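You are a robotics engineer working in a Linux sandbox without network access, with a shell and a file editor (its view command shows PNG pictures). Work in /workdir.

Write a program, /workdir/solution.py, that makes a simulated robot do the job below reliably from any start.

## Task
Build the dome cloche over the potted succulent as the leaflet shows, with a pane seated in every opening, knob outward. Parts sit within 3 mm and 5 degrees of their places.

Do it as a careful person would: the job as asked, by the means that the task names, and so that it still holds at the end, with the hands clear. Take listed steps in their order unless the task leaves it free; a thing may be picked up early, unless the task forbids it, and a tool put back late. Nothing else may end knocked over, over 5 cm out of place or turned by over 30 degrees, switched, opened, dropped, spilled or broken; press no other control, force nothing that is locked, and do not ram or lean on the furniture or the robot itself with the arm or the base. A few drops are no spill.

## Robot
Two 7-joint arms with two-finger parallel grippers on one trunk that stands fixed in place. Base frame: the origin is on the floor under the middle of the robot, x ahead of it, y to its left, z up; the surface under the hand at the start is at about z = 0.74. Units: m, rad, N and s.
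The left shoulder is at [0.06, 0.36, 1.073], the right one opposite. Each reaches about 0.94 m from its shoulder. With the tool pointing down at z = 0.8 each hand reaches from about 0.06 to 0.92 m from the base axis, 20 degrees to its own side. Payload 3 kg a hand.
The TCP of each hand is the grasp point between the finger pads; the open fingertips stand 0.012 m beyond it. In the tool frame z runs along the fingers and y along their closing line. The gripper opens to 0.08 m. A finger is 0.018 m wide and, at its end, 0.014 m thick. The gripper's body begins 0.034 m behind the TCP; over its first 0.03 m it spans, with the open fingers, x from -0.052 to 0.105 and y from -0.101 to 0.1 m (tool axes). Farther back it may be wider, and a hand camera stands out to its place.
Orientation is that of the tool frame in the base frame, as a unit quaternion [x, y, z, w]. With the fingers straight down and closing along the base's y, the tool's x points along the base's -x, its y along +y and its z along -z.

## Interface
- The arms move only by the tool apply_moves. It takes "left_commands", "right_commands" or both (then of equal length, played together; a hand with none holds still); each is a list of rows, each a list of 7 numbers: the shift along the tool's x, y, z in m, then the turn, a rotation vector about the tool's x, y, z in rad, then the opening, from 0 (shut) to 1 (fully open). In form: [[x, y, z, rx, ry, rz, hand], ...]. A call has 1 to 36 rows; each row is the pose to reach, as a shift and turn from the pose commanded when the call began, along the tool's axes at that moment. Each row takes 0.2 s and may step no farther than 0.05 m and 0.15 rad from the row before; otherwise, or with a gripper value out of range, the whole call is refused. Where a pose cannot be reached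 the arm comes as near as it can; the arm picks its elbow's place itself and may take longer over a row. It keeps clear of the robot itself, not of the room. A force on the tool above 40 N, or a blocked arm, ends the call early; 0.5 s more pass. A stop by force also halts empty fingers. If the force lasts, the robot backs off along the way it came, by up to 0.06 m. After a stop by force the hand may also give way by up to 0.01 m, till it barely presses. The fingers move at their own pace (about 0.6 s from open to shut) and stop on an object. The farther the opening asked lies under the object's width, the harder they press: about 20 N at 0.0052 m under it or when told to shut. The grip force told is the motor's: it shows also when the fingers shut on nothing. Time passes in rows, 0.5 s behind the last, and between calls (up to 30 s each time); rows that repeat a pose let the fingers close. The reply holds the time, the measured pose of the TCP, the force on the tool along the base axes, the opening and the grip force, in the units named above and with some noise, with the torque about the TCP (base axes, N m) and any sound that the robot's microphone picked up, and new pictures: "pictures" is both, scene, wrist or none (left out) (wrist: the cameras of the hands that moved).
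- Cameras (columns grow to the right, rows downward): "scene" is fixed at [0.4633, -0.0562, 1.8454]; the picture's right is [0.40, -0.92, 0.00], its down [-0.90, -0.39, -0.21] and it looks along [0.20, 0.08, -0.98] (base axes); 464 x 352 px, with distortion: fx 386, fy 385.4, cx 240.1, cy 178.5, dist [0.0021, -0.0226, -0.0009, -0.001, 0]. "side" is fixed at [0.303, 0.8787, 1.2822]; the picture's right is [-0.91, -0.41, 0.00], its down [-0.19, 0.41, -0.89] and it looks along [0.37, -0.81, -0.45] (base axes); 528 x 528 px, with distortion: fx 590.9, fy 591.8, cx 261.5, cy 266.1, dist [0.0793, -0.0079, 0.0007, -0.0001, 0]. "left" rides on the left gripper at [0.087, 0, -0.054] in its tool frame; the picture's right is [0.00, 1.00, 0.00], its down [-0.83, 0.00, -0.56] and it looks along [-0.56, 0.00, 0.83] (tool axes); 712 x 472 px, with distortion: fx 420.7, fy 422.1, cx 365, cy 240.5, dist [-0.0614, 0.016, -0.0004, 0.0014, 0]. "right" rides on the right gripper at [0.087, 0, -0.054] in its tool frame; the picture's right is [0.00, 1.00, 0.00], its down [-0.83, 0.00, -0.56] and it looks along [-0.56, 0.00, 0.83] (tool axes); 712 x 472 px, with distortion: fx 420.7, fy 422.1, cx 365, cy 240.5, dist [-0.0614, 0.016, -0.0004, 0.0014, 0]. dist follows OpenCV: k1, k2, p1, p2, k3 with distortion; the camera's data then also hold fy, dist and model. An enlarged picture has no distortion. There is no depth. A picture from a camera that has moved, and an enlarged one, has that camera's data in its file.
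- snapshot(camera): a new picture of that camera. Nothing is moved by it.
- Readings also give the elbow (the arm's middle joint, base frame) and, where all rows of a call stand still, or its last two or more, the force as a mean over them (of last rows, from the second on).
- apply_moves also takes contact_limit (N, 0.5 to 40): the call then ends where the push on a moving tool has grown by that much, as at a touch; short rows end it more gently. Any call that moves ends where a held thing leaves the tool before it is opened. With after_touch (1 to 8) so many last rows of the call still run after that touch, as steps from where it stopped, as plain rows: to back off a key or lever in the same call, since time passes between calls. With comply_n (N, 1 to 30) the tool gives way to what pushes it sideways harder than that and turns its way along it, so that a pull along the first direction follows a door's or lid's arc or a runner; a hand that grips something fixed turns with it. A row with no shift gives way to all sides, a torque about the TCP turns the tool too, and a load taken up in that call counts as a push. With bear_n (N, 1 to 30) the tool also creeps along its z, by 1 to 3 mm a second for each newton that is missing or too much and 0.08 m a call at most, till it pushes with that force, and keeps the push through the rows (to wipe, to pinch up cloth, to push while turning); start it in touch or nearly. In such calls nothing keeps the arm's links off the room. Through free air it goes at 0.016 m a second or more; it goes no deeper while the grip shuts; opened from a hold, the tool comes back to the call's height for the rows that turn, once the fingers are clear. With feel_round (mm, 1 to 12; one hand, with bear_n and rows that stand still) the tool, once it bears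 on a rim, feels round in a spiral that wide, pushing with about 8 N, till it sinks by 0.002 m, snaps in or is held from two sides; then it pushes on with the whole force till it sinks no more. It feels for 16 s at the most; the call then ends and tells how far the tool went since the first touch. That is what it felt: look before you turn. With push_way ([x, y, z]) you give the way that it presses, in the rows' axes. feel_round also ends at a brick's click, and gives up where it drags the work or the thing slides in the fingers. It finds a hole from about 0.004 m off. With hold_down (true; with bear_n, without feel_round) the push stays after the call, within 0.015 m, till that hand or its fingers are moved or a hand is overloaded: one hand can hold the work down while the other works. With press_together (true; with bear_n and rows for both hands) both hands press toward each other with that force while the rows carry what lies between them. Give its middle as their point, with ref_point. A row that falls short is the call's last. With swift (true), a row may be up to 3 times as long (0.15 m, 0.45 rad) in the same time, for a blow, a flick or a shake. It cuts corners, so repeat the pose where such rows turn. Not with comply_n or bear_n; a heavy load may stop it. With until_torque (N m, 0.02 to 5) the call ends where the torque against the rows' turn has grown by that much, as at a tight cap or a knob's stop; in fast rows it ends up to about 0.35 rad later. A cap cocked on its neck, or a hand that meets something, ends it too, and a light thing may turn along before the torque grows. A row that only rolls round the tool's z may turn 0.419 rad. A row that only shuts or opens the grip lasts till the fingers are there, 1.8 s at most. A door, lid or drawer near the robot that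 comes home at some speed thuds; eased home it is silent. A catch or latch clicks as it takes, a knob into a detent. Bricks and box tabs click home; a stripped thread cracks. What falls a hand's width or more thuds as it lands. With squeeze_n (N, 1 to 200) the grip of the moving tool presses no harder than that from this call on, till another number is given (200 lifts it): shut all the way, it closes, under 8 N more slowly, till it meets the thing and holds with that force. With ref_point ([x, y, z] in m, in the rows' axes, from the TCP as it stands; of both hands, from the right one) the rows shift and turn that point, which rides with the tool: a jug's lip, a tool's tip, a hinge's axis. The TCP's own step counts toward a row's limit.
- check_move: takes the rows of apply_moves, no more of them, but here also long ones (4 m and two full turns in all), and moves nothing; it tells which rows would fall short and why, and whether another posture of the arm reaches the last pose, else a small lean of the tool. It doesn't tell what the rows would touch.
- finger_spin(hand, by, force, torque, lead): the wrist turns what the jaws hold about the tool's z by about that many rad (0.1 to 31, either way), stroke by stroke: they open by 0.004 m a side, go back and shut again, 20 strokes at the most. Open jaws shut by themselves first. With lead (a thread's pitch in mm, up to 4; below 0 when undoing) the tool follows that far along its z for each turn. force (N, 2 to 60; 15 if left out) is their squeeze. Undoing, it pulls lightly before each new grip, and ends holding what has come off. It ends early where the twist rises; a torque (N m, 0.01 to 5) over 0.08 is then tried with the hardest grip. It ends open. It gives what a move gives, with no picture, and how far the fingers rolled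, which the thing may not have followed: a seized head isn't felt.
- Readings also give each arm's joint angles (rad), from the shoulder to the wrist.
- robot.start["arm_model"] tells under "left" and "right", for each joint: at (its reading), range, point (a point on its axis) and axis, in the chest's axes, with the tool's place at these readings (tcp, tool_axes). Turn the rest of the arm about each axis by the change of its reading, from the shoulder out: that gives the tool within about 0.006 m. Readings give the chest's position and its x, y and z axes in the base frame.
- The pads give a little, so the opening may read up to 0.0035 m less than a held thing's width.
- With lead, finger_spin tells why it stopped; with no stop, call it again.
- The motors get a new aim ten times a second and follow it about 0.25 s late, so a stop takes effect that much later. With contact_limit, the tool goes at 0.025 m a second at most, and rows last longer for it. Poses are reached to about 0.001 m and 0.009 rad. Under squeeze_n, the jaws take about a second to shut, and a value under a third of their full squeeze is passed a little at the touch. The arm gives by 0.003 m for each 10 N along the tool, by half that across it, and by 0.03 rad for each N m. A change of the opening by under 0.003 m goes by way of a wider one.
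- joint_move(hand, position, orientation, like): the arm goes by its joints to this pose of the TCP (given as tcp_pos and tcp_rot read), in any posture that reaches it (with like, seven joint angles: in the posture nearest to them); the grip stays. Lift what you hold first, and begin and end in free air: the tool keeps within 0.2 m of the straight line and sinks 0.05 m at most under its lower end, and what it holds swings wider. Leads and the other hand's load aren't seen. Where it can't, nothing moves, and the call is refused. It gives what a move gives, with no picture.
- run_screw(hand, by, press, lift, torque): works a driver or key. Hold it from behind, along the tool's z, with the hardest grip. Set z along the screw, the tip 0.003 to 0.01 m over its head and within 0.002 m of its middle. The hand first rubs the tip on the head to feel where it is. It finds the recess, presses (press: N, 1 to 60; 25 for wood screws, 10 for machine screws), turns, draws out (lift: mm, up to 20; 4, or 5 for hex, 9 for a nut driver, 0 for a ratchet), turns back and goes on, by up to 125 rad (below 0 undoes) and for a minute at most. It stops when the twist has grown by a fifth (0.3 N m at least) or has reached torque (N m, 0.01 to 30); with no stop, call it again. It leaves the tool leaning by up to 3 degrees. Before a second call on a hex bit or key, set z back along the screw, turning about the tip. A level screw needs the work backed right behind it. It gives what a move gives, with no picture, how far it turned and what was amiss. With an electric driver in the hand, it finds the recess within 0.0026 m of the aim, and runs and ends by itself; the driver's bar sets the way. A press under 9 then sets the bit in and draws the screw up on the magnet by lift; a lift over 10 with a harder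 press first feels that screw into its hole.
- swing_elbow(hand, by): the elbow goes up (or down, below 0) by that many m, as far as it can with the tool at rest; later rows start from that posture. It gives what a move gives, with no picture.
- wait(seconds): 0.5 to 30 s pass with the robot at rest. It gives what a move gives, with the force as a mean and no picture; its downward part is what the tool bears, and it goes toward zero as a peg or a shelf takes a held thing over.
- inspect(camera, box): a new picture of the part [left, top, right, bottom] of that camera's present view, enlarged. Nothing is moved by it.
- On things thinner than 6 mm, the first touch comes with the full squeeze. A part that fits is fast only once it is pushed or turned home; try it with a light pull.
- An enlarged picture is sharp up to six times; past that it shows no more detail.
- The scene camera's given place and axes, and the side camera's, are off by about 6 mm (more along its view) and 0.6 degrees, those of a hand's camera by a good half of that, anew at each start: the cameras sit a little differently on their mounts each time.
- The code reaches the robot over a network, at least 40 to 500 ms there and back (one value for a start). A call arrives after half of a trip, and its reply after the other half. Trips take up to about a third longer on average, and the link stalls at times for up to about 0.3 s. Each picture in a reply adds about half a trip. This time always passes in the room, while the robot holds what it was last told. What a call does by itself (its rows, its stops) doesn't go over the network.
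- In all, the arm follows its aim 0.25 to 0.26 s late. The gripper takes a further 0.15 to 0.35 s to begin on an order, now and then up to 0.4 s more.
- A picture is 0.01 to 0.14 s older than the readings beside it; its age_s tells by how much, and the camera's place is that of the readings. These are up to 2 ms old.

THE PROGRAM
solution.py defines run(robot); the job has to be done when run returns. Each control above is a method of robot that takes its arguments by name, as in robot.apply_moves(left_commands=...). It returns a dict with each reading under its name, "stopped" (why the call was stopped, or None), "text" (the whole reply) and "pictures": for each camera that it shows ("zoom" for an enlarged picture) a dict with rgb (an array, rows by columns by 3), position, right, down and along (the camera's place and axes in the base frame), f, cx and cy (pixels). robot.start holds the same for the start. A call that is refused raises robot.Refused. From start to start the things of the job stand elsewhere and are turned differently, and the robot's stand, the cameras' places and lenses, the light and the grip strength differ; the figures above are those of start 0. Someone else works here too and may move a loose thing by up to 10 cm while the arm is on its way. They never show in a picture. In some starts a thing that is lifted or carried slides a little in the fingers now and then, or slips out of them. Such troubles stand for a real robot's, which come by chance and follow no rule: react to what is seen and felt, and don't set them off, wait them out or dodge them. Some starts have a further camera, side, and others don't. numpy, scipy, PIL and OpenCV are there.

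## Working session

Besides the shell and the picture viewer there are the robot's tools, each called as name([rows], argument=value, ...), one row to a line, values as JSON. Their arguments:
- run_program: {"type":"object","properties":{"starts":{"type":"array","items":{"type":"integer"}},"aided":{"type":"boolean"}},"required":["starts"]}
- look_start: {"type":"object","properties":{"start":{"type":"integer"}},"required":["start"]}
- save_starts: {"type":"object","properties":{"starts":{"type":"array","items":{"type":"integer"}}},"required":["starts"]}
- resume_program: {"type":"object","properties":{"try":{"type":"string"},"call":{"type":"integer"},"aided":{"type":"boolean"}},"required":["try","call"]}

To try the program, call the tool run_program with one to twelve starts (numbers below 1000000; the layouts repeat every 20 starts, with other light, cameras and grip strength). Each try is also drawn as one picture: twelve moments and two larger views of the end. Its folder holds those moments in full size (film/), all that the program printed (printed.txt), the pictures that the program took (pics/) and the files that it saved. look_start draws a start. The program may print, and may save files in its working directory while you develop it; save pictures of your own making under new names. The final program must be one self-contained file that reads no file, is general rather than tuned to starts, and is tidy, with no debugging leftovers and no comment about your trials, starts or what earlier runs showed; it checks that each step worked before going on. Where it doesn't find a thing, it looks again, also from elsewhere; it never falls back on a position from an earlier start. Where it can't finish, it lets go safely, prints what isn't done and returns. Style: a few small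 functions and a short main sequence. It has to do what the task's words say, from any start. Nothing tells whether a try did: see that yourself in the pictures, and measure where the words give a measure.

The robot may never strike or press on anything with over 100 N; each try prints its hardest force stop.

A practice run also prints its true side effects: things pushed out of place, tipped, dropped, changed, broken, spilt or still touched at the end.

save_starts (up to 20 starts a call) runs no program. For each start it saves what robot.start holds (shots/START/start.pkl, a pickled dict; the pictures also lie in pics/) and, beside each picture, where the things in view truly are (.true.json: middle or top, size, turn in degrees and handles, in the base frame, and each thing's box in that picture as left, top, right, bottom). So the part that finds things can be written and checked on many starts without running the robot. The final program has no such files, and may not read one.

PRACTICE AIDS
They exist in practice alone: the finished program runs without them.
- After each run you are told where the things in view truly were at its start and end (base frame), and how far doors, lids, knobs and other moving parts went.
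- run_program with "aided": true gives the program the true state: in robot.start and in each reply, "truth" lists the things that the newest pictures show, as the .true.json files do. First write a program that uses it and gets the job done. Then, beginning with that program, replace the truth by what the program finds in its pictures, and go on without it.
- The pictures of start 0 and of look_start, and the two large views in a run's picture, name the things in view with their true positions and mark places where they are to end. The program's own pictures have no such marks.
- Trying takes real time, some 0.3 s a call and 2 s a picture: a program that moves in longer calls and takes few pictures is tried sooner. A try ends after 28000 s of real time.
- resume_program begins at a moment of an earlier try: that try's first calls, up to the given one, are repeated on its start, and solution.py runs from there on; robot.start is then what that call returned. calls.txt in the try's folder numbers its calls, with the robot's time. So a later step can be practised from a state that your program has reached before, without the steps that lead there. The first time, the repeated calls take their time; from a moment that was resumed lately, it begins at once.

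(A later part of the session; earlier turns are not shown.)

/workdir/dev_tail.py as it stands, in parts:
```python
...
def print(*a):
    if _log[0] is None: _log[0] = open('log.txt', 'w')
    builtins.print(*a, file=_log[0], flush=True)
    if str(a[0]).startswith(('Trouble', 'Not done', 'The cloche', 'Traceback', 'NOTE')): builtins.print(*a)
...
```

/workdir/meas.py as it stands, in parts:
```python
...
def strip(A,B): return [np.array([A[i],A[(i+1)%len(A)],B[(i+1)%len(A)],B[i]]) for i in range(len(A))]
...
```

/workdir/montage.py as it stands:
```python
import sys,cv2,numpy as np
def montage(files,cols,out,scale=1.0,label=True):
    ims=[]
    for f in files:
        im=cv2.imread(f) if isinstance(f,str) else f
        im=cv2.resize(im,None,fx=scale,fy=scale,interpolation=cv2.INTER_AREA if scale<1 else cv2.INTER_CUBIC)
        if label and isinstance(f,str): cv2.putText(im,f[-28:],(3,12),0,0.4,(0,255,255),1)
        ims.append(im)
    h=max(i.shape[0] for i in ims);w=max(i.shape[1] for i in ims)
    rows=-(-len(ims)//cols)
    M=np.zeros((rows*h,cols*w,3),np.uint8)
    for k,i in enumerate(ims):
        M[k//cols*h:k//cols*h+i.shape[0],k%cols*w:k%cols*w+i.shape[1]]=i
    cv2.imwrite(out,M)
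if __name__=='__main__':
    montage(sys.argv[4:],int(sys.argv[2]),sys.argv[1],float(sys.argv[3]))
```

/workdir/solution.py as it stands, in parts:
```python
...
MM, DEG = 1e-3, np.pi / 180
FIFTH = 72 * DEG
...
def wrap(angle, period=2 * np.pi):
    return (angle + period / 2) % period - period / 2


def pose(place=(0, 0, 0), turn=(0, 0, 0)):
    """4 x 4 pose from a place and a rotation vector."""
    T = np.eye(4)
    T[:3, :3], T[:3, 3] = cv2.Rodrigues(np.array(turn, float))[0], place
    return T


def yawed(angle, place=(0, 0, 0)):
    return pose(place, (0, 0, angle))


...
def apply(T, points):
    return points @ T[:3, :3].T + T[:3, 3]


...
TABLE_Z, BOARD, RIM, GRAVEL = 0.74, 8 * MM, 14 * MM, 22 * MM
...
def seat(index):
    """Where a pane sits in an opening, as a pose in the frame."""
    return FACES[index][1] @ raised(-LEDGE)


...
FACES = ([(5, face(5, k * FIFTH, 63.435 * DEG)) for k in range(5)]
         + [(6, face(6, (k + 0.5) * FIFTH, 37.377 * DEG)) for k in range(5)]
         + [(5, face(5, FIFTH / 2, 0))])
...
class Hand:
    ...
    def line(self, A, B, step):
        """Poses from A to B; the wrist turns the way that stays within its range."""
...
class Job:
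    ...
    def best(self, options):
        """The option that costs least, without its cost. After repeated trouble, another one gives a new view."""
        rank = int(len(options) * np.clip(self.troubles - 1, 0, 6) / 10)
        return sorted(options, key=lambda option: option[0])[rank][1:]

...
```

run_program(starts=[400,401,402,403,404,405,406,407,408,409,410,411])

```text
start 400: the program ran to its end; ended at 666 s after 293 calls; force stops 0; side effects: none; picture: runs/025_start400/film.png
truly, at the start (base frame, m): cloche deck middle [0.763, 0.124, 0.751], turned -101.0 degrees; dome frame middle [0.74, 0.389, 0.792], turned -91.0 degrees; potted succulent middle [0.886, -0.114, 0.776], turned 85.0 degrees; five-sided pane middle [0.721, -0.192, 0.757], turned 85.0 degrees; six-sided pane middle [0.65, -0.094, 0.757], turned 122.0 degrees; six-sided pane middle [0.635, -0.272, 0.757], turned 109.0 degrees; six-sided pane middle [0.8, -0.196, 0.757], turned 118.0 degrees; six-sided pane middle [0.871, -0.292, 0.757], turned 115.0 degrees; six-sided pane middle [0.714, -0.278, 0.757], turned 122.0 degrees; five-sided pane middle [0.642, -0.186, 0.757], turned 79.0 degrees; five-sided pane middle [0.729, -0.104, 0.757], turned 88.0 degrees; five-sided pane middle [0.807, -0.11, 0.757], turned 85.0 degrees; five-sided pane middle [0.793, -0.288, 0.757], turned 92.0 degrees; five-sided pane middle [0.878, -0.206, 0.757], turned 79.0 degrees; dome pane board middle [0.761, -0.193, 0.744], turned -95.0 degrees
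truly, at the end (base frame, m): cloche deck middle [0.765, 0.125, 0.751], turned -98.0 degrees; dome frame middle [0.766, 0.128, 0.806], turned -100.0 degrees; potted succulent middle [0.765, 0.125, 0.782], turned 98.0 degrees; five-sided pane middle [0.864, 0.142, 0.8], turned -73.0 degrees; six-sided pane middle [0.754, 0.059, 0.837], turned -165.0 degrees; six-sided pane middle [0.824, 0.093, 0.837], turned -93.0 degrees; six-sided pane middle [0.736, 0.185, 0.837], turned 51.0 degrees; six-sided pane middle [0.699, 0.115, 0.837], turned 123.0 degrees; six-sided pane middle [0.813, 0.171, 0.837], turned -21.0 degrees; five-sided pane middle [0.676, 0.169, 0.8], turned 71.0 degrees; five-sided pane middle [0.78, 0.223, 0.8], turned -1.0 degrees; five-sided pane middle [0.767, 0.122, 0.862], turned 116.0 degrees; five-sided pane middle [0.812, 0.036, 0.8], turned -145.0 degrees; five-sided pane middle [0.696, 0.053, 0.8], turned 143.0 degrees; dome pane board middle [0.761, -0.193, 0.744], turned -95.0 degrees
The cloche is built.

start 401: the program ran to its end; ended at 628 s after 282 calls; force stops 0; side effects: none; picture: runs/025_start401/film.png
truly, at the start (base frame, m): cloche deck middle [0.794, 0.11, 0.751], turned -88.0 degrees; dome frame middle [0.716, 0.401, 0.792], turned -89.0 degrees; potted succulent middle [0.871, -0.101, 0.776], turned 89.0 degrees; five-sided pane middle [0.711, -0.19, 0.757], turned 89.0 degrees; six-sided pane middle [0.634, -0.097, 0.757], turned 126.0 degrees; six-sided pane middle [0.631, -0.275, 0.757], turned 113.0 degrees; six-sided pane middle [0.791, -0.188, 0.757], turned 122.0 degrees; six-sided pane middle [0.868, -0.279, 0.757], turned 119.0 degrees; six-sided pane middle [0.71, -0.276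, 0.757], turned 126.0 degrees; five-sided pane middle [0.632, -0.189, 0.757], turned 83.0 degrees; five-sided pane middle [0.713, -0.101, 0.757], turned 92.0 degrees; five-sided pane middle [0.792, -0.102, 0.757], turned 89.0 degrees; five-sided pane middle [0.79, -0.28, 0.757], turned 96.0 degrees; five-sided pane middle [0.869, -0.192, 0.757], turned 83.0 degrees; dome pane board middle [0.751, -0.188, 0.744], turned -91.0 degrees
truly, at the end (base frame, m): cloche deck middle [0.765, 0.126, 0.751], turned -87.0 degrees; dome frame middle [0.765, 0.13, 0.806], turned -89.0 degrees; potted succulent middle [0.765, 0.126, 0.782], turned 95.0 degrees; five-sided pane middle [0.858, 0.162, 0.8], turned -62.0 degrees; six-sided pane middle [0.829, 0.107, 0.837], turned -82.0 degrees; six-sided pane middle [0.767, 0.059, 0.837], turned -154.0 degrees; six-sided pane middle [0.725, 0.179, 0.837], turned 62.0 degrees; six-sided pane middle [0.702, 0.104, 0.837], turned 134.0 degrees; six-sided pane middle [0.803, 0.181, 0.837], turned -10.0 degrees; five-sided pane middle [0.669, 0.152, 0.8], turned 82.0 degrees; five-sided pane middle [0.76, 0.226, 0.8], turned 10.0 degrees; five-sided pane middle [0.711, 0.042, 0.8], turned 154.0 degrees; five-sided pane middle [0.828, 0.049, 0.8], turned -134.0 degrees; five-sided pane middle [0.767, 0.125, 0.862], turned 127.0 degrees; dome pane board middle [0.751, -0.188, 0.744], turned -91.0 degrees
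The cloche is built.

start 402: the program ran to its end; ended at 656 s after 284 calls; force stops 0; side effects: none; picture: runs/025_start402/film.png
truly, at the start (base frame, m): cloche deck middle [0.794, 0.099, 0.751], turned -91.0 degrees; dome frame middle [0.769, 0.382, 0.792], turned -83.0 degrees; potted succulent middle [0.875, -0.1, 0.776], turned 90.0 degrees; five-sided pane middle [0.716, -0.191, 0.757], turned 90.0 degrees; six-sided pane middle [0.638, -0.099, 0.757], turned 127.0 degrees; six-sided pane middle [0.636, -0.277, 0.757], turned 114.0 degrees; six-sided pane middle [0.795, -0.189, 0.757], turned 123.0 degrees; six-sided pane middle [0.873, -0.278, 0.757], turned 120.0 degrees; six-sided pane middle [0.715, -0.277, 0.757], turned 127.0 degrees; five-sided pane middle [0.637, -0.191, 0.757], turned 84.0 degrees; five-sided pane middle [0.717, -0.102, 0.757], turned 93.0 degrees; five-sided pane middle [0.795, -0.103, 0.757], turned 90.0 degrees; five-sided pane middle [0.795, -0.28, 0.757], turned 97.0 degrees; five-sided pane middle [0.874, -0.192, 0.757], turned 84.0 degrees
truly, at the end (base frame, m): cloche deck middle [0.767, 0.124, 0.751], turned -89.0 degrees; dome frame middle [0.767, 0.128, 0.806], turned -89.0 degrees; potted succulent middle [0.767, 0.124, 0.782], turned 94.0 degrees; five-sided pane middle [0.763, 0.224, 0.8], turned 9.0 degrees; six-sided pane middle [0.831, 0.104, 0.837], turned -83.0 degrees; six-sided pane middle [0.768, 0.057, 0.837], turned -155.0 degrees; six-sided pane middle [0.728, 0.178, 0.837], turned 61.0 degrees; six-sided pane middle [0.704, 0.103, 0.837], turned 133.0 degrees; six-sided pane middle [0.806, 0.178, 0.837], turned -11.0 degrees; five-sided pane middle [0.671,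 0.152, 0.8], turned 81.0 degrees; five-sided pane middle [0.861, 0.158, 0.8], turned -63.0 degrees; five-sided pane middle [0.711, 0.042, 0.8], turned 153.0 degrees; five-sided pane middle [0.828, 0.045, 0.8], turned -135.0 degrees; five-sided pane middle [0.769, 0.123, 0.862], turned 126.0 degrees; dome pane board middle [0.755, -0.189, 0.744], turned -90.0 degrees
The cloche is built.

start 403: the program ran to its end; ended at 638 s after 281 calls; force stops 0; side effects: none; picture: runs/025_start403/film.png
truly, at the start (base frame, m): cloche deck middle [0.796, 0.109, 0.751], turned -96.0 degrees; dome frame middle [0.747, 0.402, 0.792], turned -90.0 degrees; potted succulent middle [0.874, -0.106, 0.776], turned 90.0 degrees; five-sided pane middle [0.716, -0.197, 0.757], turned 90.0 degrees; six-sided pane middle [0.637, -0.106, 0.757], turned 127.0 degrees; six-sided pane middle [0.637, -0.284, 0.757], turned 114.0 degrees; six-sided pane middle [0.795, -0.195, 0.757], turned 123.0 degrees; six-sided pane middle [0.874, -0.284, 0.757], turned 120.0 degrees; six-sided pane middle [0.716, -0.284, 0.757], turned 127.0 degrees; five-sided pane middle [0.636, -0.197, 0.757], turned 84.0 degrees; five-sided pane middle [0.716, -0.108, 0.757], turned 93.0 degrees; five-sided pane middle [0.795, -0.108, 0.757], turned 90.0 degrees; five-sided pane middle [0.795, -0.286, 0.757], turned 97.0 degrees; five-sided pane middle [0.873, -0.197, 0.757], turned 84.0 degrees; dome pane board middle [0.755, -0.195, 0.744], turned -90.0 degrees
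truly, at the end (base frame, m): cloche deck middle [0.764, 0.125, 0.751], turned -95.0 degrees; dome frame middle [0.765, 0.129, 0.806], turned -96.0 degrees; potted succulent middle [0.764, 0.125, 0.782], turned 88.0 degrees; five-sided pane middle [0.861, 0.148, 0.8], turned -70.0 degrees; six-sided pane middle [0.825, 0.098, 0.837], turned -90.0 degrees; six-sided pane middle [0.757, 0.058, 0.837], turned -162.0 degrees; six-sided pane middle [0.731, 0.183, 0.837], turned 54.0 degrees; six-sided pane middle [0.699, 0.111, 0.837], turned 126.0 degrees; six-sided pane middle [0.809, 0.175, 0.837], turned -18.0 degrees; five-sided pane middle [0.672, 0.163, 0.8], turned 74.0 degrees; five-sided pane middle [0.772, 0.225, 0.8], turned 2.0 degrees; five-sided pane middle [0.699, 0.049, 0.8], turned 146.0 degrees; five-sided pane middle [0.817, 0.04, 0.8], turned -142.0 degrees; five-sided pane middle [0.766, 0.123, 0.862], turned 120.0 degrees; dome pane board middle [0.755, -0.195, 0.744], turned -90.0 degrees
The cloche is built.

start 404: the program ran to its end; ended at 631 s after 296 calls; force stops 0; side effects: none; picture: runs/025_start404/film.png
truly, at the start (base frame, m): cloche deck middle [0.803, 0.111, 0.751], turned -96.0 degrees; dome frame middle [0.749, 0.384, 0.792], turned -97.0 degrees; potted succulent middle [0.881, -0.107, 0.776], turned 90.0 degrees; five-sided pane middle [0.723, -0.198, 0.757], turned 90.0 degrees; six-sided pane middle [0.644, -0.105, 0.757], turned 127.0 degrees; six-sided pane middle [0.643, -0.283, 0.757], turned 114.0 degrees; six-sided pane middle [0.802, -0.195, 0.757], turned 123.0 degrees; six-sided pane middle [0.88, -0.285, 0.757], turned 120.0 degrees; six-sided pane middle [0.722, -0.284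, 0.757], turned 127.0 degrees; five-sided pane middle [0.644, -0.197, 0.757], turned 84.0 degrees; five-sided pane middle [0.723, -0.109, 0.757], turned 93.0 degrees; five-sided pane middle [0.802, -0.109, 0.757], turned 90.0 degrees; five-sided pane middle [0.802, -0.287, 0.757], turned 97.0 degrees; five-sided pane middle [0.881, -0.199, 0.757], turned 84.0 degrees; dome pane board middle [0.762, -0.195, 0.744], turned -90.0 degrees
truly, at the end (base frame, m): cloche deck middle [0.77, 0.125, 0.751], turned -95.0 degrees; dome frame middle [0.77, 0.129, 0.806], turned -96.0 degrees; potted succulent middle [0.77, 0.126, 0.782], turned 87.0 degrees; five-sided pane middle [0.867, 0.149, 0.8], turned -70.0 degrees; six-sided pane middle [0.831, 0.098, 0.837], turned -89.0 degrees; six-sided pane middle [0.763, 0.059, 0.837], turned -161.0 degrees; six-sided pane middle [0.737, 0.183, 0.837], turned 55.0 degrees; six-sided pane middle [0.705, 0.112, 0.837], turned 127.0 degrees; six-sided pane middle [0.815, 0.175, 0.837], turned -17.0 degrees; five-sided pane middle [0.678, 0.163, 0.8], turned 74.0 degrees; five-sided pane middle [0.778, 0.225, 0.8], turned 2.0 degrees; five-sided pane middle [0.705, 0.049, 0.8], turned 146.0 degrees; five-sided pane middle [0.822, 0.04, 0.8], turned -142.0 degrees; five-sided pane middle [0.771, 0.124, 0.862], turned 120.0 degrees; dome pane board middle [0.762, -0.195, 0.744], turned -90.0 degrees
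Trouble: the fingers missed the six-sided pane
The cloche is built.

start 405: the program ran to its end; ended at 714 s after 291 calls; force stops 0; side effects: none; picture: runs/025_start405/film.png
truly, at the start (base frame, m): cloche deck middle [0.803, 0.137, 0.751], turned -87.0 degrees; dome frame middle [0.713, 0.397, 0.792], turned -92.0 degrees; potted succulent middle [0.853, -0.063, 0.776], turned 99.0 degrees; five-sided pane middle [0.71, -0.178, 0.757], turned 99.0 degrees; six-sided pane middle [0.618, -0.099, 0.757], turned 136.0 degrees; six-sided pane middle [0.645, -0.275, 0.757], turned 123.0 degrees; six-sided pane middle [0.788, -0.163, 0.757], turned 132.0 degrees; six-sided pane middle [0.88, -0.239, 0.757], turned 129.0 degrees; six-sided pane middle [0.723, -0.263, 0.757], turned 136.0 degrees; five-sided pane middle [0.632, -0.19, 0.757], turned 93.0 degrees; five-sided pane middle [0.697, -0.09, 0.757], turned 102.0 degrees; five-sided pane middle [0.775, -0.078, 0.757], turned 99.0 degrees; five-sided pane middle [0.802, -0.254, 0.757], turned 106.0 degrees; five-sided pane middle [0.866, -0.154, 0.757], turned 93.0 degrees; dome pane board middle [0.749, -0.169, 0.744], turned -81.0 degrees
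truly, at the end (base frame, m): cloche deck middle [0.77, 0.128, 0.751], turned -86.0 degrees; dome frame middle [0.771, 0.132, 0.806], turned -87.0 degrees; potted succulent middle [0.771, 0.128, 0.782], turned 106.0 degrees; five-sided pane middle [0.863, 0.166, 0.8], turned -60.0 degrees; six-sided pane middle [0.836, 0.111, 0.837], turned -80.0 degrees; six-sided pane middle [0.775, 0.061, 0.837], turned -152.0 degrees; six-sided pane middle [0.729, 0.18, 0.837], turned 64.0 degrees; six-sided pane middle [0.709, 0.103, 0.837], turned 136.0 degrees; six-sided pane middle [0.807, 0.184, 0.837], turned -8.0 degrees; five-sided pane middle [0.763, 0.228, 0.8], turned 12.0 degrees; five-sided pane middle [0.674, 0.151, 0.8], turned 84.0 degrees; five-sided pane middle [0.717, 0.045, 0.802], turned -123.0 degrees; five-sided pane middle [0.837, 0.052, 0.8], turned -132.0 degrees; five-sided pane middle [0.773, 0.125, 0.862], turned 129.0 degrees; dome pane board middle [0.749, -0.169, 0.744], turned -81.0 degrees
The cloche is built.

start 406: the program ran to its end; ended at 624 s after 286 calls; force stops 0; side effects: none; picture: runs/025_start406/film.png
truly, at the start (base frame, m): cloche deck middle [0.806, 0.095, 0.751], turned -92.0 degrees; dome frame middle [0.766, 0.399, 0.792], turned -83.0 degrees; potted succulent middle [0.878, -0.096, 0.776], turned 91.0 degrees; five-sided pane middle [0.722, -0.191, 0.757], turned 91.0 degrees; six-sided pane middle [0.641, -0.102, 0.757], turned 128.0 degrees; six-sided pane middle [0.645, -0.28, 0.757], turned 115.0 degrees; six-sided pane middle [0.801, -0.187, 0.757], turned 124.0 degrees; six-sided pane middle [0.882, -0.274, 0.757], turned 121.0 degrees; six-sided pane middle [0.724, -0.278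, 0.757], turned 128.0 degrees; five-sided pane middle [0.643, -0.193, 0.757], turned 85.0 degrees; five-sided pane middle [0.721, -0.102, 0.757], turned 94.0 degrees; five-sided pane middle [0.799, -0.101, 0.757], turned 91.0 degrees; five-sided pane middle [0.804, -0.279, 0.757], turned 98.0 degrees; five-sided pane middle [0.88, -0.188, 0.757], turned 85.0 degrees; dome pane board middle [0.762, -0.188, 0.744], turned -89.0 degrees
truly, at the end (base frame, m): cloche deck middle [0.777, 0.116, 0.751], turned -91.0 degrees; dome frame middle [0.778, 0.12, 0.806], turned -93.0 degrees; potted succulent middle [0.777, 0.116, 0.782], turned 92.0 degrees; five-sided pane middle [0.779, 0.216, 0.8], turned 6.0 degrees; six-sided pane middle [0.84, 0.092, 0.837], turned -86.0 degrees; six-sided pane middle [0.775, 0.05, 0.837], turned -158.0 degrees; six-sided pane middle [0.741, 0.172, 0.837], turned 58.0 degrees; six-sided pane middle [0.713, 0.098, 0.837], turned 130.0 degrees; six-sided pane middle [0.819, 0.168, 0.837], turned -14.0 degrees; five-sided pane middle [0.683, 0.149, 0.8], turned 78.0 degrees; five-sided pane middle [0.873, 0.145, 0.8], turned -66.0 degrees; five-sided pane middle [0.716, 0.039, 0.802], turned -129.0 degrees; five-sided pane middle [0.835, 0.034, 0.8], turned -138.0 degrees; five-sided pane middle [0.779, 0.115, 0.862], turned 123.0 degrees; dome pane board middle [0.762, -0.188, 0.744], turned -89.0 degrees
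The cloche is built.

start 407: the program ran to its end; ended at 664 s after 305 calls; force stops 0; side effects: none; picture: runs/025_start407/film.png
truly, at the start (base frame, m): cloche deck middle [0.809, 0.144, 0.751], turned -89.0 degrees; dome frame middle [0.753, 0.403, 0.792], turned -86.0 degrees; potted succulent middle [0.856, -0.075, 0.776], turned 95.0 degrees; five-sided pane middle [0.707, -0.18, 0.757], turned 95.0 degrees; six-sided pane middle [0.62, -0.095, 0.757], turned 132.0 degrees; six-sided pane middle [0.635, -0.272, 0.757], turned 119.0 degrees; six-sided pane middle [0.785, -0.17, 0.757], turned 128.0 degrees; six-sided pane middle [0.871, -0.252, 0.757], turned 125.0 degrees; six-sided pane middle [0.714, -0.266, 0.757], turned 132.0 degrees; five-sided pane middle [0.628, -0.186, 0.757], turned 89.0 degrees; five-sided pane middle [0.699, -0.091, 0.757], turned 98.0 degrees; five-sided pane middle [0.778, -0.084, 0.757], turned 95.0 degrees; five-sided pane middle [0.793, -0.262, 0.757], turned 102.0 degrees; five-sided pane middle [0.864, -0.166, 0.757], turned 89.0 degrees; dome pane board middle [0.746, -0.174, 0.744], turned -85.0 degrees
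truly, at the end (base frame, m): cloche deck middle [0.775, 0.129, 0.751], turned -88.0 degrees; dome frame middle [0.775, 0.133, 0.806], turned -90.0 degrees; potted succulent middle [0.775, 0.129, 0.782], turned 99.0 degrees; five-sided pane middle [0.869, 0.163, 0.8], turned -63.0 degrees; six-sided pane middle [0.712, 0.108, 0.837], turned 133.0 degrees; six-sided pane middle [0.775, 0.063, 0.837], turned -155.0 degrees; six-sided pane middle [0.814, 0.184, 0.837], turned -11.0 degrees; six-sided pane middle [0.735, 0.183, 0.837], turned 61.0 degrees; six-sided pane middle [0.839, 0.109, 0.837], turned -83.0 degrees; five-sided pane middle [0.679, 0.157, 0.8], turned 81.0 degrees; five-sided pane middle [0.772, 0.229, 0.8], turned 9.0 degrees; five-sided pane middle [0.778, 0.131, 0.862], turned -162.0 degrees; five-sided pane middle [0.837, 0.051, 0.8], turned -135.0 degrees; five-sided pane middle [0.715, 0.05, 0.8], turned -44.0 degrees; dome pane board middle [0.746, -0.174, 0.744], turned -85.0 degrees
The cloche is built.

start 408: the program ran to its end; ended at 667 s after 290 calls; force stops 0; side effects: none; picture: runs/025_start408/film.png
truly, at the start (base frame, m): cloche deck middle [0.778, 0.097, 0.751], turned -95.0 degrees; dome frame middle [0.761, 0.387, 0.792], turned -71.0 degrees; potted succulent middle [0.874, -0.106, 0.776], turned 90.0 degrees; five-sided pane middle [0.716, -0.197, 0.757], turned 90.0 degrees; six-sided pane middle [0.637, -0.106, 0.757], turned 127.0 degrees; six-sided pane middle [0.637, -0.284, 0.757], turned 114.0 degrees; six-sided pane middle [0.795, -0.195, 0.757], turned 123.0 degrees; six-sided pane middle [0.874, -0.284, 0.757], turned 120.0 degrees; six-sided pane middle [0.716, -0.284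, 0.757], turned 127.0 degrees; five-sided pane middle [0.636, -0.197, 0.757], turned 84.0 degrees; five-sided pane middle [0.716, -0.108, 0.757], turned 93.0 degrees; five-sided pane middle [0.795, -0.108, 0.757], turned 90.0 degrees; five-sided pane middle [0.795, -0.286, 0.757], turned 97.0 degrees; five-sided pane middle [0.873, -0.197, 0.757], turned 84.0 degrees; dome pane board middle [0.755, -0.195, 0.744], turned -90.0 degrees
truly, at the end (base frame, m): cloche deck middle [0.766, 0.125, 0.751], turned -95.0 degrees; dome frame middle [0.766, 0.129, 0.806], turned -96.0 degrees; potted succulent middle [0.766, 0.125, 0.782], turned 87.0 degrees; five-sided pane middle [0.863, 0.148, 0.8], turned -70.0 degrees; six-sided pane middle [0.827, 0.098, 0.837], turned -90.0 degrees; six-sided pane middle [0.759, 0.058, 0.837], turned -162.0 degrees; six-sided pane middle [0.733, 0.183, 0.837], turned 54.0 degrees; six-sided pane middle [0.7, 0.112, 0.837], turned 126.0 degrees; six-sided pane middle [0.811, 0.174, 0.837], turned -18.0 degrees; five-sided pane middle [0.674, 0.163, 0.8], turned 74.0 degrees; five-sided pane middle [0.774, 0.224, 0.8], turned 2.0 degrees; five-sided pane middle [0.701, 0.049, 0.8], turned 146.0 degrees; five-sided pane middle [0.818, 0.039, 0.8], turned -142.0 degrees; five-sided pane middle [0.768, 0.123, 0.862], turned 120.0 degrees; dome pane board middle [0.755, -0.195, 0.744], turned -90.0 degrees
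The cloche is built.

start 409: the program ran to its end; ended at 610 s after 285 calls; force stops 0; side effects: none; picture: runs/025_start409/film.png
truly, at the start (base frame, m): cloche deck middle [0.741, 0.142, 0.751], turned -90.0 degrees; dome frame middle [0.769, 0.401, 0.792], turned -92.0 degrees; potted succulent middle [0.884, -0.115, 0.776], turned 82.0 degrees; five-sided pane middle [0.714, -0.184, 0.757], turned 82.0 degrees; six-sided pane middle [0.649, -0.083, 0.757], turned 119.0 degrees; six-sided pane middle [0.624, -0.259, 0.757], turned 106.0 degrees; six-sided pane middle [0.793, -0.193, 0.757], turned 115.0 degrees; six-sided pane middle [0.859, -0.292, 0.757], turned 112.0 degrees; six-sided pane middle [0.702, -0.27, 0.757], turned 119.0 degrees; five-sided pane middle [0.636, -0.173, 0.757], turned 76.0 degrees; five-sided pane middle [0.727, -0.096, 0.757], turned 85.0 degrees; five-sided pane middle [0.805, -0.107, 0.757], turned 82.0 degrees; five-sided pane middle [0.781, -0.283, 0.757], turned 89.0 degrees; five-sided pane middle [0.871, -0.206, 0.757], turned 76.0 degrees; dome pane board middle [0.754, -0.187, 0.744], turned -98.0 degrees
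truly, at the end (base frame, m): cloche deck middle [0.766, 0.126, 0.751], turned -87.0 degrees; dome frame middle [0.766, 0.13, 0.806], turned -88.0 degrees; potted succulent middle [0.766, 0.126, 0.782], turned 86.0 degrees; five-sided pane middle [0.859, 0.162, 0.8], turned -62.0 degrees; six-sided pane middle [0.768, 0.059, 0.837], turned -154.0 degrees; six-sided pane middle [0.83, 0.108, 0.837], turned -82.0 degrees; six-sided pane middle [0.725, 0.179, 0.837], turned 62.0 degrees; six-sided pane middle [0.703, 0.104, 0.837], turned 134.0 degrees; six-sided pane middle [0.803, 0.182, 0.837], turned -10.0 degrees; five-sided pane middle [0.669, 0.151, 0.8], turned 82.0 degrees; five-sided pane middle [0.76, 0.226, 0.8], turned 10.0 degrees; five-sided pane middle [0.712, 0.042, 0.8], turned 154.0 degrees; five-sided pane middle [0.829, 0.049, 0.8], turned -134.0 degrees; five-sided pane middle [0.768, 0.125, 0.862], turned 128.0 degrees; dome pane board middle [0.754, -0.187, 0.744], turned -98.0 degrees
The cloche is built.

start 410: the program ran to its end; ended at 655 s after 282 calls; force stops 0; side effects: none; picture: runs/025_start410/film.png
truly, at the start (base frame, m): cloche deck middle [0.769, 0.108, 0.751], turned -102.0 degrees; dome frame middle [0.771, 0.387, 0.792], turned -95.0 degrees; potted succulent middle [0.874, -0.106, 0.776], turned 90.0 degrees; five-sided pane middle [0.716, -0.197, 0.757], turned 90.0 degrees; six-sided pane middle [0.637, -0.106, 0.757], turned 127.0 degrees; six-sided pane middle [0.637, -0.284, 0.757], turned 114.0 degrees; six-sided pane middle [0.795, -0.195, 0.757], turned 123.0 degrees; six-sided pane middle [0.874, -0.284, 0.757], turned 120.0 degrees; six-sided pane middle [0.716, -0.284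, 0.757], turned 127.0 degrees; five-sided pane middle [0.636, -0.197, 0.757], turned 84.0 degrees; five-sided pane middle [0.716, -0.108, 0.757], turned 93.0 degrees; five-sided pane middle [0.795, -0.108, 0.757], turned 90.0 degrees; five-sided pane middle [0.795, -0.286, 0.757], turned 97.0 degrees; five-sided pane middle [0.873, -0.197, 0.757], turned 84.0 degrees; dome pane board middle [0.755, -0.195, 0.744], turned -90.0 degrees
truly, at the end (base frame, m): cloche deck middle [0.765, 0.127, 0.751], turned -98.0 degrees; dome frame middle [0.765, 0.131, 0.806], turned -99.0 degrees; potted succulent middle [0.765, 0.127, 0.782], turned 99.0 degrees; five-sided pane middle [0.863, 0.145, 0.8], turned -73.0 degrees; six-sided pane middle [0.825, 0.097, 0.837], turned -92.0 degrees; six-sided pane middle [0.755, 0.061, 0.837], turned -164.0 degrees; six-sided pane middle [0.734, 0.186, 0.837], turned 52.0 degrees; six-sided pane middle [0.699, 0.116, 0.837], turned 124.0 degrees; six-sided pane middle [0.812, 0.174, 0.837], turned -20.0 degrees; five-sided pane middle [0.675, 0.17, 0.8], turned 71.0 degrees; five-sided pane middle [0.778, 0.226, 0.8], turned -1.0 degrees; five-sided pane middle [0.696, 0.054, 0.8], turned 143.0 degrees; five-sided pane middle [0.813, 0.039, 0.8], turned -145.0 degrees; five-sided pane middle [0.766, 0.124, 0.862], turned 117.0 degrees; dome pane board middle [0.755, -0.195, 0.744], turned -90.0 degrees
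The cloche is built.

start 411: the program ran to its end; ended at 624 s after 288 calls; force stops 0; side effects: none; picture: runs/025_start411/film.png
truly, at the start (base frame, m): cloche deck middle [0.753, 0.116, 0.751], turned -76.0 degrees; dome frame middle [0.731, 0.391, 0.792], turned -87.0 degrees; potted succulent middle [0.874, -0.106, 0.776], turned 90.0 degrees; five-sided pane middle [0.716, -0.197, 0.757], turned 90.0 degrees; six-sided pane middle [0.637, -0.106, 0.757], turned 127.0 degrees; six-sided pane middle [0.637, -0.284, 0.757], turned 114.0 degrees; six-sided pane middle [0.795, -0.195, 0.757], turned 123.0 degrees; six-sided pane middle [0.874, -0.284, 0.757], turned 120.0 degrees; six-sided pane middle [0.716, -0.284, 0.757], turned 127.0 degrees; five-sided pane middle [0.636, -0.197, 0.757], turned 84.0 degrees; five-sided pane middle [0.716, -0.108, 0.757], turned 93.0 degrees; five-sided pane middle [0.795, -0.108, 0.757], turned 90.0 degrees; five-sided pane middle [0.795, -0.286, 0.757], turned 97.0 degrees; five-sided pane middle [0.873, -0.197, 0.757], turned 84.0 degrees; dome pane board middle [0.755, -0.195, 0.744], turned -90.0 degrees
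truly, at the end (base frame, m): cloche deck middle [0.766, 0.124, 0.751], turned -94.0 degrees; dome frame middle [0.767, 0.127, 0.806], turned -95.0 degrees; potted succulent middle [0.766, 0.124, 0.782], turned 74.0 degrees; five-sided pane middle [0.863, 0.149, 0.8], turned -69.0 degrees; six-sided pane middle [0.828, 0.097, 0.837], turned -88.0 degrees; six-sided pane middle [0.761, 0.057, 0.837], turned -160.0 degrees; six-sided pane middle [0.732, 0.181, 0.837], turned 56.0 degrees; six-sided pane middle [0.702, 0.108, 0.837], turned 128.0 degrees; six-sided pane middle [0.81, 0.174, 0.837], turned -16.0 degrees; five-sided pane middle [0.673, 0.16, 0.8], turned 75.0 degrees; five-sided pane middle [0.772, 0.224, 0.8], turned 3.0 degrees; five-sided pane middle [0.703, 0.046, 0.8], turned 147.0 degrees; five-sided pane middle [0.821, 0.04, 0.8], turned -141.0 degrees; five-sided pane middle [0.768, 0.121, 0.862], turned 121.0 degrees; dome pane board middle [0.755, -0.195, 0.744], turned -90.0 degrees
Trouble: the six-sided pane slipped out of the fingers
The cloche is built.
```

```bash
cd /workdir; cmp solution.py old/final_candidate1.py && echo same; ls runs/025_start407 runs/025_start407/film; cat runs/025_start411/printed.txt; grep -n -i "thud\|sound\|stop" runs/025_start411/calls.txt | head; head -5 runs/025_start411/calls.txt | cut -c1-300
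```

```text
same
runs/025_start407:
calls.txt
film
film.png
pics
printed.txt
solution.py

runs/025_start407/film:
00_0s.png
01_24s.png
02_59s.png
03_84s.png
04_121s.png
05_156s.png
06_218s.png
07_273s.png
08_380s.png
09_473s.png
10_617s.png
11_664s.png
Trouble: the six-sided pane slipped out of the fingers
The cloche is built.
1 1.6 s apply_moves
2 4.3 s apply_moves
3 7.1 s apply_moves
4 10.1 s apply_moves
5 13.3 s apply_moves
```

View /workdir/runs/025_start407/film.png

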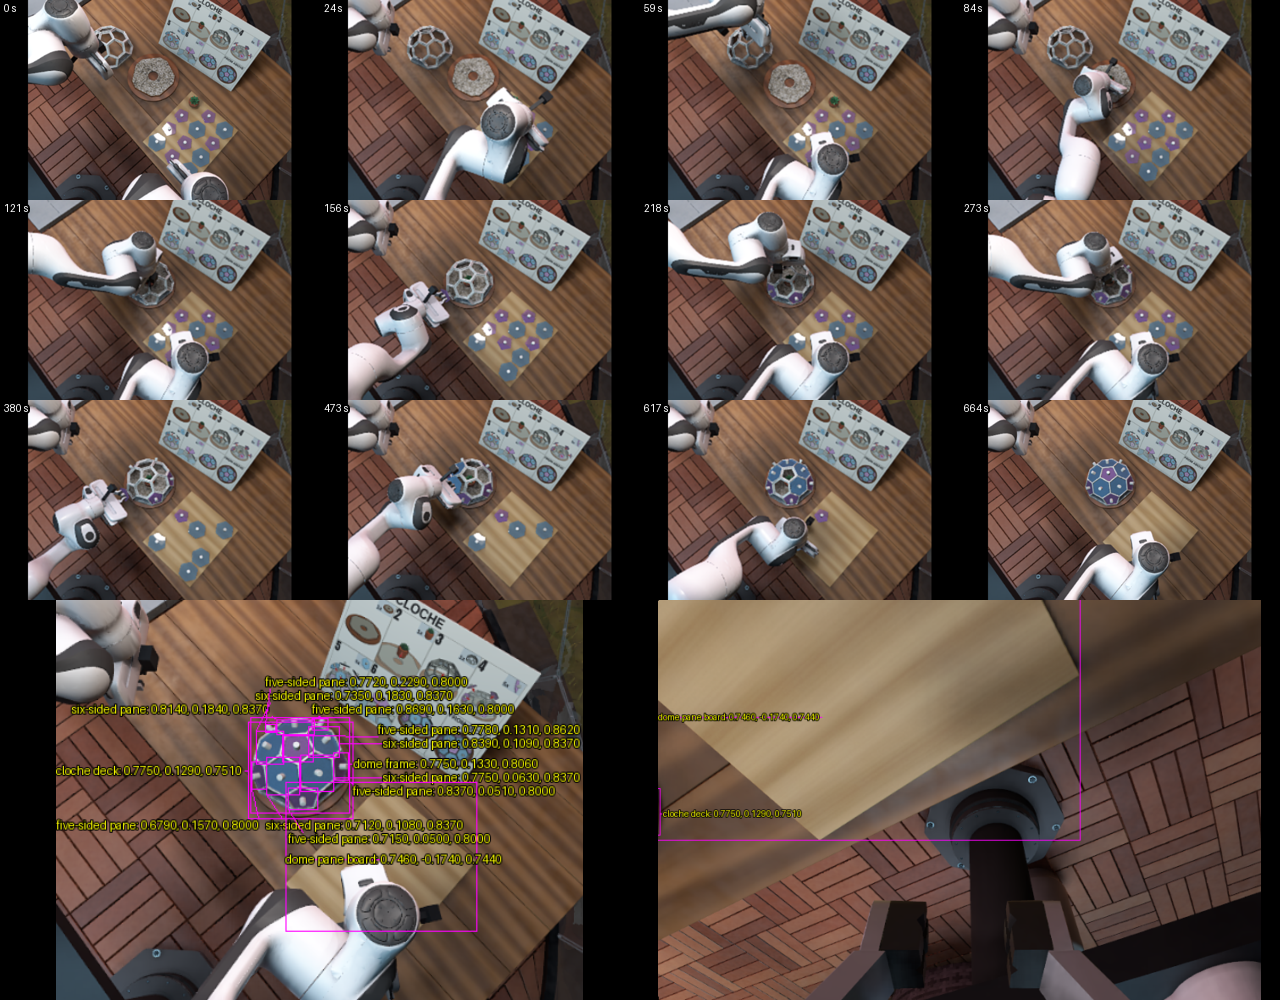

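```bash
cd /workdir && cat > endcheck.py <<'EOF'
import sys, numpy as np, solution as S
from solution import *
# per line: start | deck start x y yaw | deck x y yaw | frame x y z yaw | pot x y z | panes: sides x y z yaw ; ...
def parse(line):
    f = line.split('|'); num = lambda s: np.array(s.split(), float)
    return f[0].strip(), num(f[1]), num(f[2]), num(f[3]), num(f[4]), [num(p) for p in f[5].split(';')]
runs = [parse(l) for l in open(sys.argv[1]) if l.strip()]
def errors(run, phi, off, foff):
    _, _, deck, fr, pot, panes = run
    F = yawed((fr[3] + 180) * DEG, (*(fr[:2] * MM), TABLE_Z + RIM)) @ pose((*foff, 0))
    out = []
    for p in panes:
        n = int(p[0]); best = None
        for i, (sides, _) in enumerate(FACES):
            if sides != n: continue
            for m in range(n):
                T = F @ seat(i) @ yawed(2 * np.pi * m / n)
                c = apply(T, np.array([-off * (n == 5), 0, 9.5 * MM])) / MM
                ax = (T @ yawed(phi[n]))[:3, 0]
                e = (np.linalg.norm(c - p[1:4]), abs(wrap(np.arctan2(ax[1], ax[0]) - p[4] * DEG)) / DEG, i)
                if best is None or e[0] + e[1] < best[0] + best[1]: best = e
        out.append(best)
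    return F, np.array(out)
# the parts' own axes and box middles are constants of the truth format; find them once for all runs
cands = [({5: a * DEG, 6: b * DEG}, o * MM, (fx * MM, 0)) for a in (0, 90, 180, 270) for b in (0, 30) for o in (2.6, -2.6) for fx in (3.3, -3.3)]
cost = lambda c: sum(errors(r, *c)[1][:, :2].sum() for r in runs[:3])
c = min(cands, key=cost); print({k: round(v / DEG) for k, v in c[0].items()}, c[1:])
for r in runs:
    F, e = errors(r, *c); name, d0, deck, fr, pot, _ = r
    print(name, 'openings', len(set(e[:, 2])), 'pane worst %.1f mm %.1f deg' % (e[:, 0].max(), e[:, 1].max()),
          '| frame off deck %.1f mm %.0f deg z%.0f' % (np.linalg.norm(F[:2, 3] / MM - deck[:2]), abs(wrap((fr[3] - deck[2]) * DEG, FIFTH)) / DEG, fr[2]),
          '| pot %.1f mm z%.0f' % (np.linalg.norm(pot[:2] - deck[:2]), pot[2]), '| deck moved %.0f mm %.0f deg' % (np.linalg.norm(deck[:2] - d0[:2]), abs(deck[2] - d0[2])))
EOF
cat > end025.txt <<'EOF'
400|763 124 -101|765 125 -98|766 128 806 -100|765 125 782|5 864 142 800 -73;6 754 59 837 -165;6 824 93 837 -93;6 736 185 837 51;6 699 115 837 123;6 813 171 837 -21;5 676 169 800 71;5 780 223 800 -1;5 767 122 862 116;5 812 36 800 -145;5 696 53 800 143
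401|794 110 -88|765 126 -87|765 130 806 -89|765 126 782|5 858 162 800 -62;6 829 107 837 -82;6 767 59 837 -154;6 725 179 837 62;6 702 104 837 134;6 803 181 837 -10;5 669 152 800 82;5 760 226 800 10;5 711 42 800 154;5 828 49 800 -134;5 767 125 862 127
402|794 99 -91|767 124 -89|767 128 806 -89|767 124 782|5 763 224 800 9;6 831 104 837 -83;6 768 57 837 -155;6 728 178 837 61;6 704 103 837 133;6 806 178 837 -11;5 671 152 800 81;5 861 158 800 -63;5 711 42 800 153;5 828 45 800 -135;5 769 123 862 126
403|796 109 -96|764 125 -95|765 129 806 -96|764 125 782|5 861 148 800 -70;6 825 98 837 -90;6 757 58 837 -162;6 731 183 837 54;6 699 111 837 126;6 809 175 837 -18;5 672 163 800 74;5 772 225 800 2;5 699 49 800 146;5 817 40 800 -142;5 766 123 862 120
404|803 111 -96|770 125 -95|770 129 806 -96|770 126 782|5 867 149 800 -70;6 831 98 837 -89;6 763 59 837 -161;6 737 183 837 55;6 705 112 837 127;6 815 175 837 -17;5 678 163 800 74;5 778 225 800 2;5 705 49 800 146;5 822 40 800 -142;5 771 124 862 120
405|803 137 -87|770 128 -86|771 132 806 -87|771 128 782|5 863 166 800 -60;6 836 111 837 -80;6 775 61 837 -152;6 729 180 837 64;6 709 103 837 136;6 807 184 837 -8;5 763 228 800 12;5 674 151 800 84;5 717 45 802 -123;5 837 52 800 -132;5 773 125 862 129
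406|806 95 -92|777 116 -91|778 120 806 -93|777 116 782|5 779 216 800 6;6 840 92 837 -86;6 775 50 837 -158;6 741 172 837 58;6 713 98 837 130;6 819 168 837 -14;5 683 149 800 78;5 873 145 800 -66;5 716 39 802 -129;5 835 34 800 -138;5 779 115 862 123
407|809 144 -89|775 129 -88|775 133 806 -90|775 129 782|5 869 163 800 -63;6 712 108 837 133;6 775 63 837 -155;6 814 184 837 -11;6 735 183 837 61;6 839 109 837 -83;5 679 157 800 81;5 772 229 800 9;5 778 131 862 -162;5 837 51 800 -135;5 715 50 800 -44
408|778 97 -95|766 125 -95|766 129 806 -96|766 125 782|5 863 148 800 -70;6 827 98 837 -90;6 759 58 837 -162;6 733 183 837 54;6 700 112 837 126;6 811 174 837 -18;5 674 163 800 74;5 774 224 800 2;5 701 49 800 146;5 818 39 800 -142;5 768 123 862 120
409|741 142 -90|766 126 -87|766 130 806 -88|766 126 782|5 859 162 800 -62;6 768 59 837 -154;6 830 108 837 -82;6 725 179 837 62;6 703 104 837 134;6 803 182 837 -10;5 669 151 800 82;5 760 226 800 10;5 712 42 800 154;5 829 49 800 -134;5 768 125 862 128
410|769 108 -102|765 127 -98|765 131 806 -99|765 127 782|5 863 145 800 -73;6 825 97 837 -92;6 755 61 837 -164;6 734 186 837 52;6 699 116 837 124;6 812 174 837 -20;5 675 170 800 71;5 778 226 800 -1;5 696 54 800 143;5 813 39 800 -145;5 766 124 862 117
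411|753 116 -76|766 124 -94|767 127 806 -95|766 124 782|5 863 149 800 -69;6 828 97 837 -88;6 761 57 837 -160;6 732 181 837 56;6 702 108 837 128;6 810 174 837 -16;5 673 160 800 75;5 772 224 800 3;5 703 46 800 147;5 821 40 800 -141;5 768 121 862 121
EOF
python3 endcheck.py end025.txt; python3 montage.py v/ends025.png 4 1 $(for s in 400 401 402 403 404 405 406 407 408 409 410 411; do ls runs/025_start$s/film/11_*; done)
```

```text
{5: 0, 6: 0} (0.0026000000000000003, (-0.0033, 0))
400 openings 11 pane worst 1.5 mm 0.7 deg | frame off deck 0.5 mm 2 deg z806 | pot 0.0 mm z782 | deck moved 2 mm 3 deg
401 openings 11 pane worst 2.3 mm 0.7 deg | frame off deck 0.7 mm 2 deg z806 | pot 0.0 mm z782 | deck moved 33 mm 1 deg
402 openings 11 pane worst 2.2 mm 1.0 deg | frame off deck 0.7 mm 0 deg z806 | pot 0.0 mm z782 | deck moved 37 mm 2 deg
403 openings 11 pane worst 2.1 mm 0.6 deg | frame off deck 1.0 mm 1 deg z806 | pot 0.0 mm z782 | deck moved 36 mm 1 deg
404 openings 11 pane worst 1.6 mm 0.4 deg | frame off deck 0.8 mm 1 deg z806 | pot 1.0 mm z782 | deck moved 36 mm 1 deg
405 openings 11 pane worst 2.1 mm 0.7 deg | frame off deck 1.4 mm 1 deg z806 | pot 1.0 mm z782 | deck moved 34 mm 1 deg
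406 openings 11 pane worst 1.9 mm 0.7 deg | frame off deck 1.1 mm 2 deg z806 | pot 0.0 mm z782 | deck moved 36 mm 1 deg
407 openings 11 pane worst 1.9 mm 0.7 deg | frame off deck 0.7 mm 2 deg z806 | pot 0.0 mm z782 | deck moved 37 mm 1 deg
408 openings 11 pane worst 2.1 mm 0.6 deg | frame off deck 0.8 mm 1 deg z806 | pot 0.0 mm z782 | deck moved 30 mm 0 deg
409 openings 11 pane worst 1.7 mm 0.6 deg | frame off deck 0.7 mm 1 deg z806 | pot 0.0 mm z782 | deck moved 30 mm 3 deg
410 openings 11 pane worst 2.0 mm 0.4 deg | frame off deck 0.9 mm 1 deg z806 | pot 0.0 mm z782 | deck moved 19 mm 4 deg
411 openings 11 pane worst 1.7 mm 0.4 deg | frame off deck 0.8 mm 1 deg z806 | pot 0.0 mm z782 | deck moved 15 mm 18 deg
```

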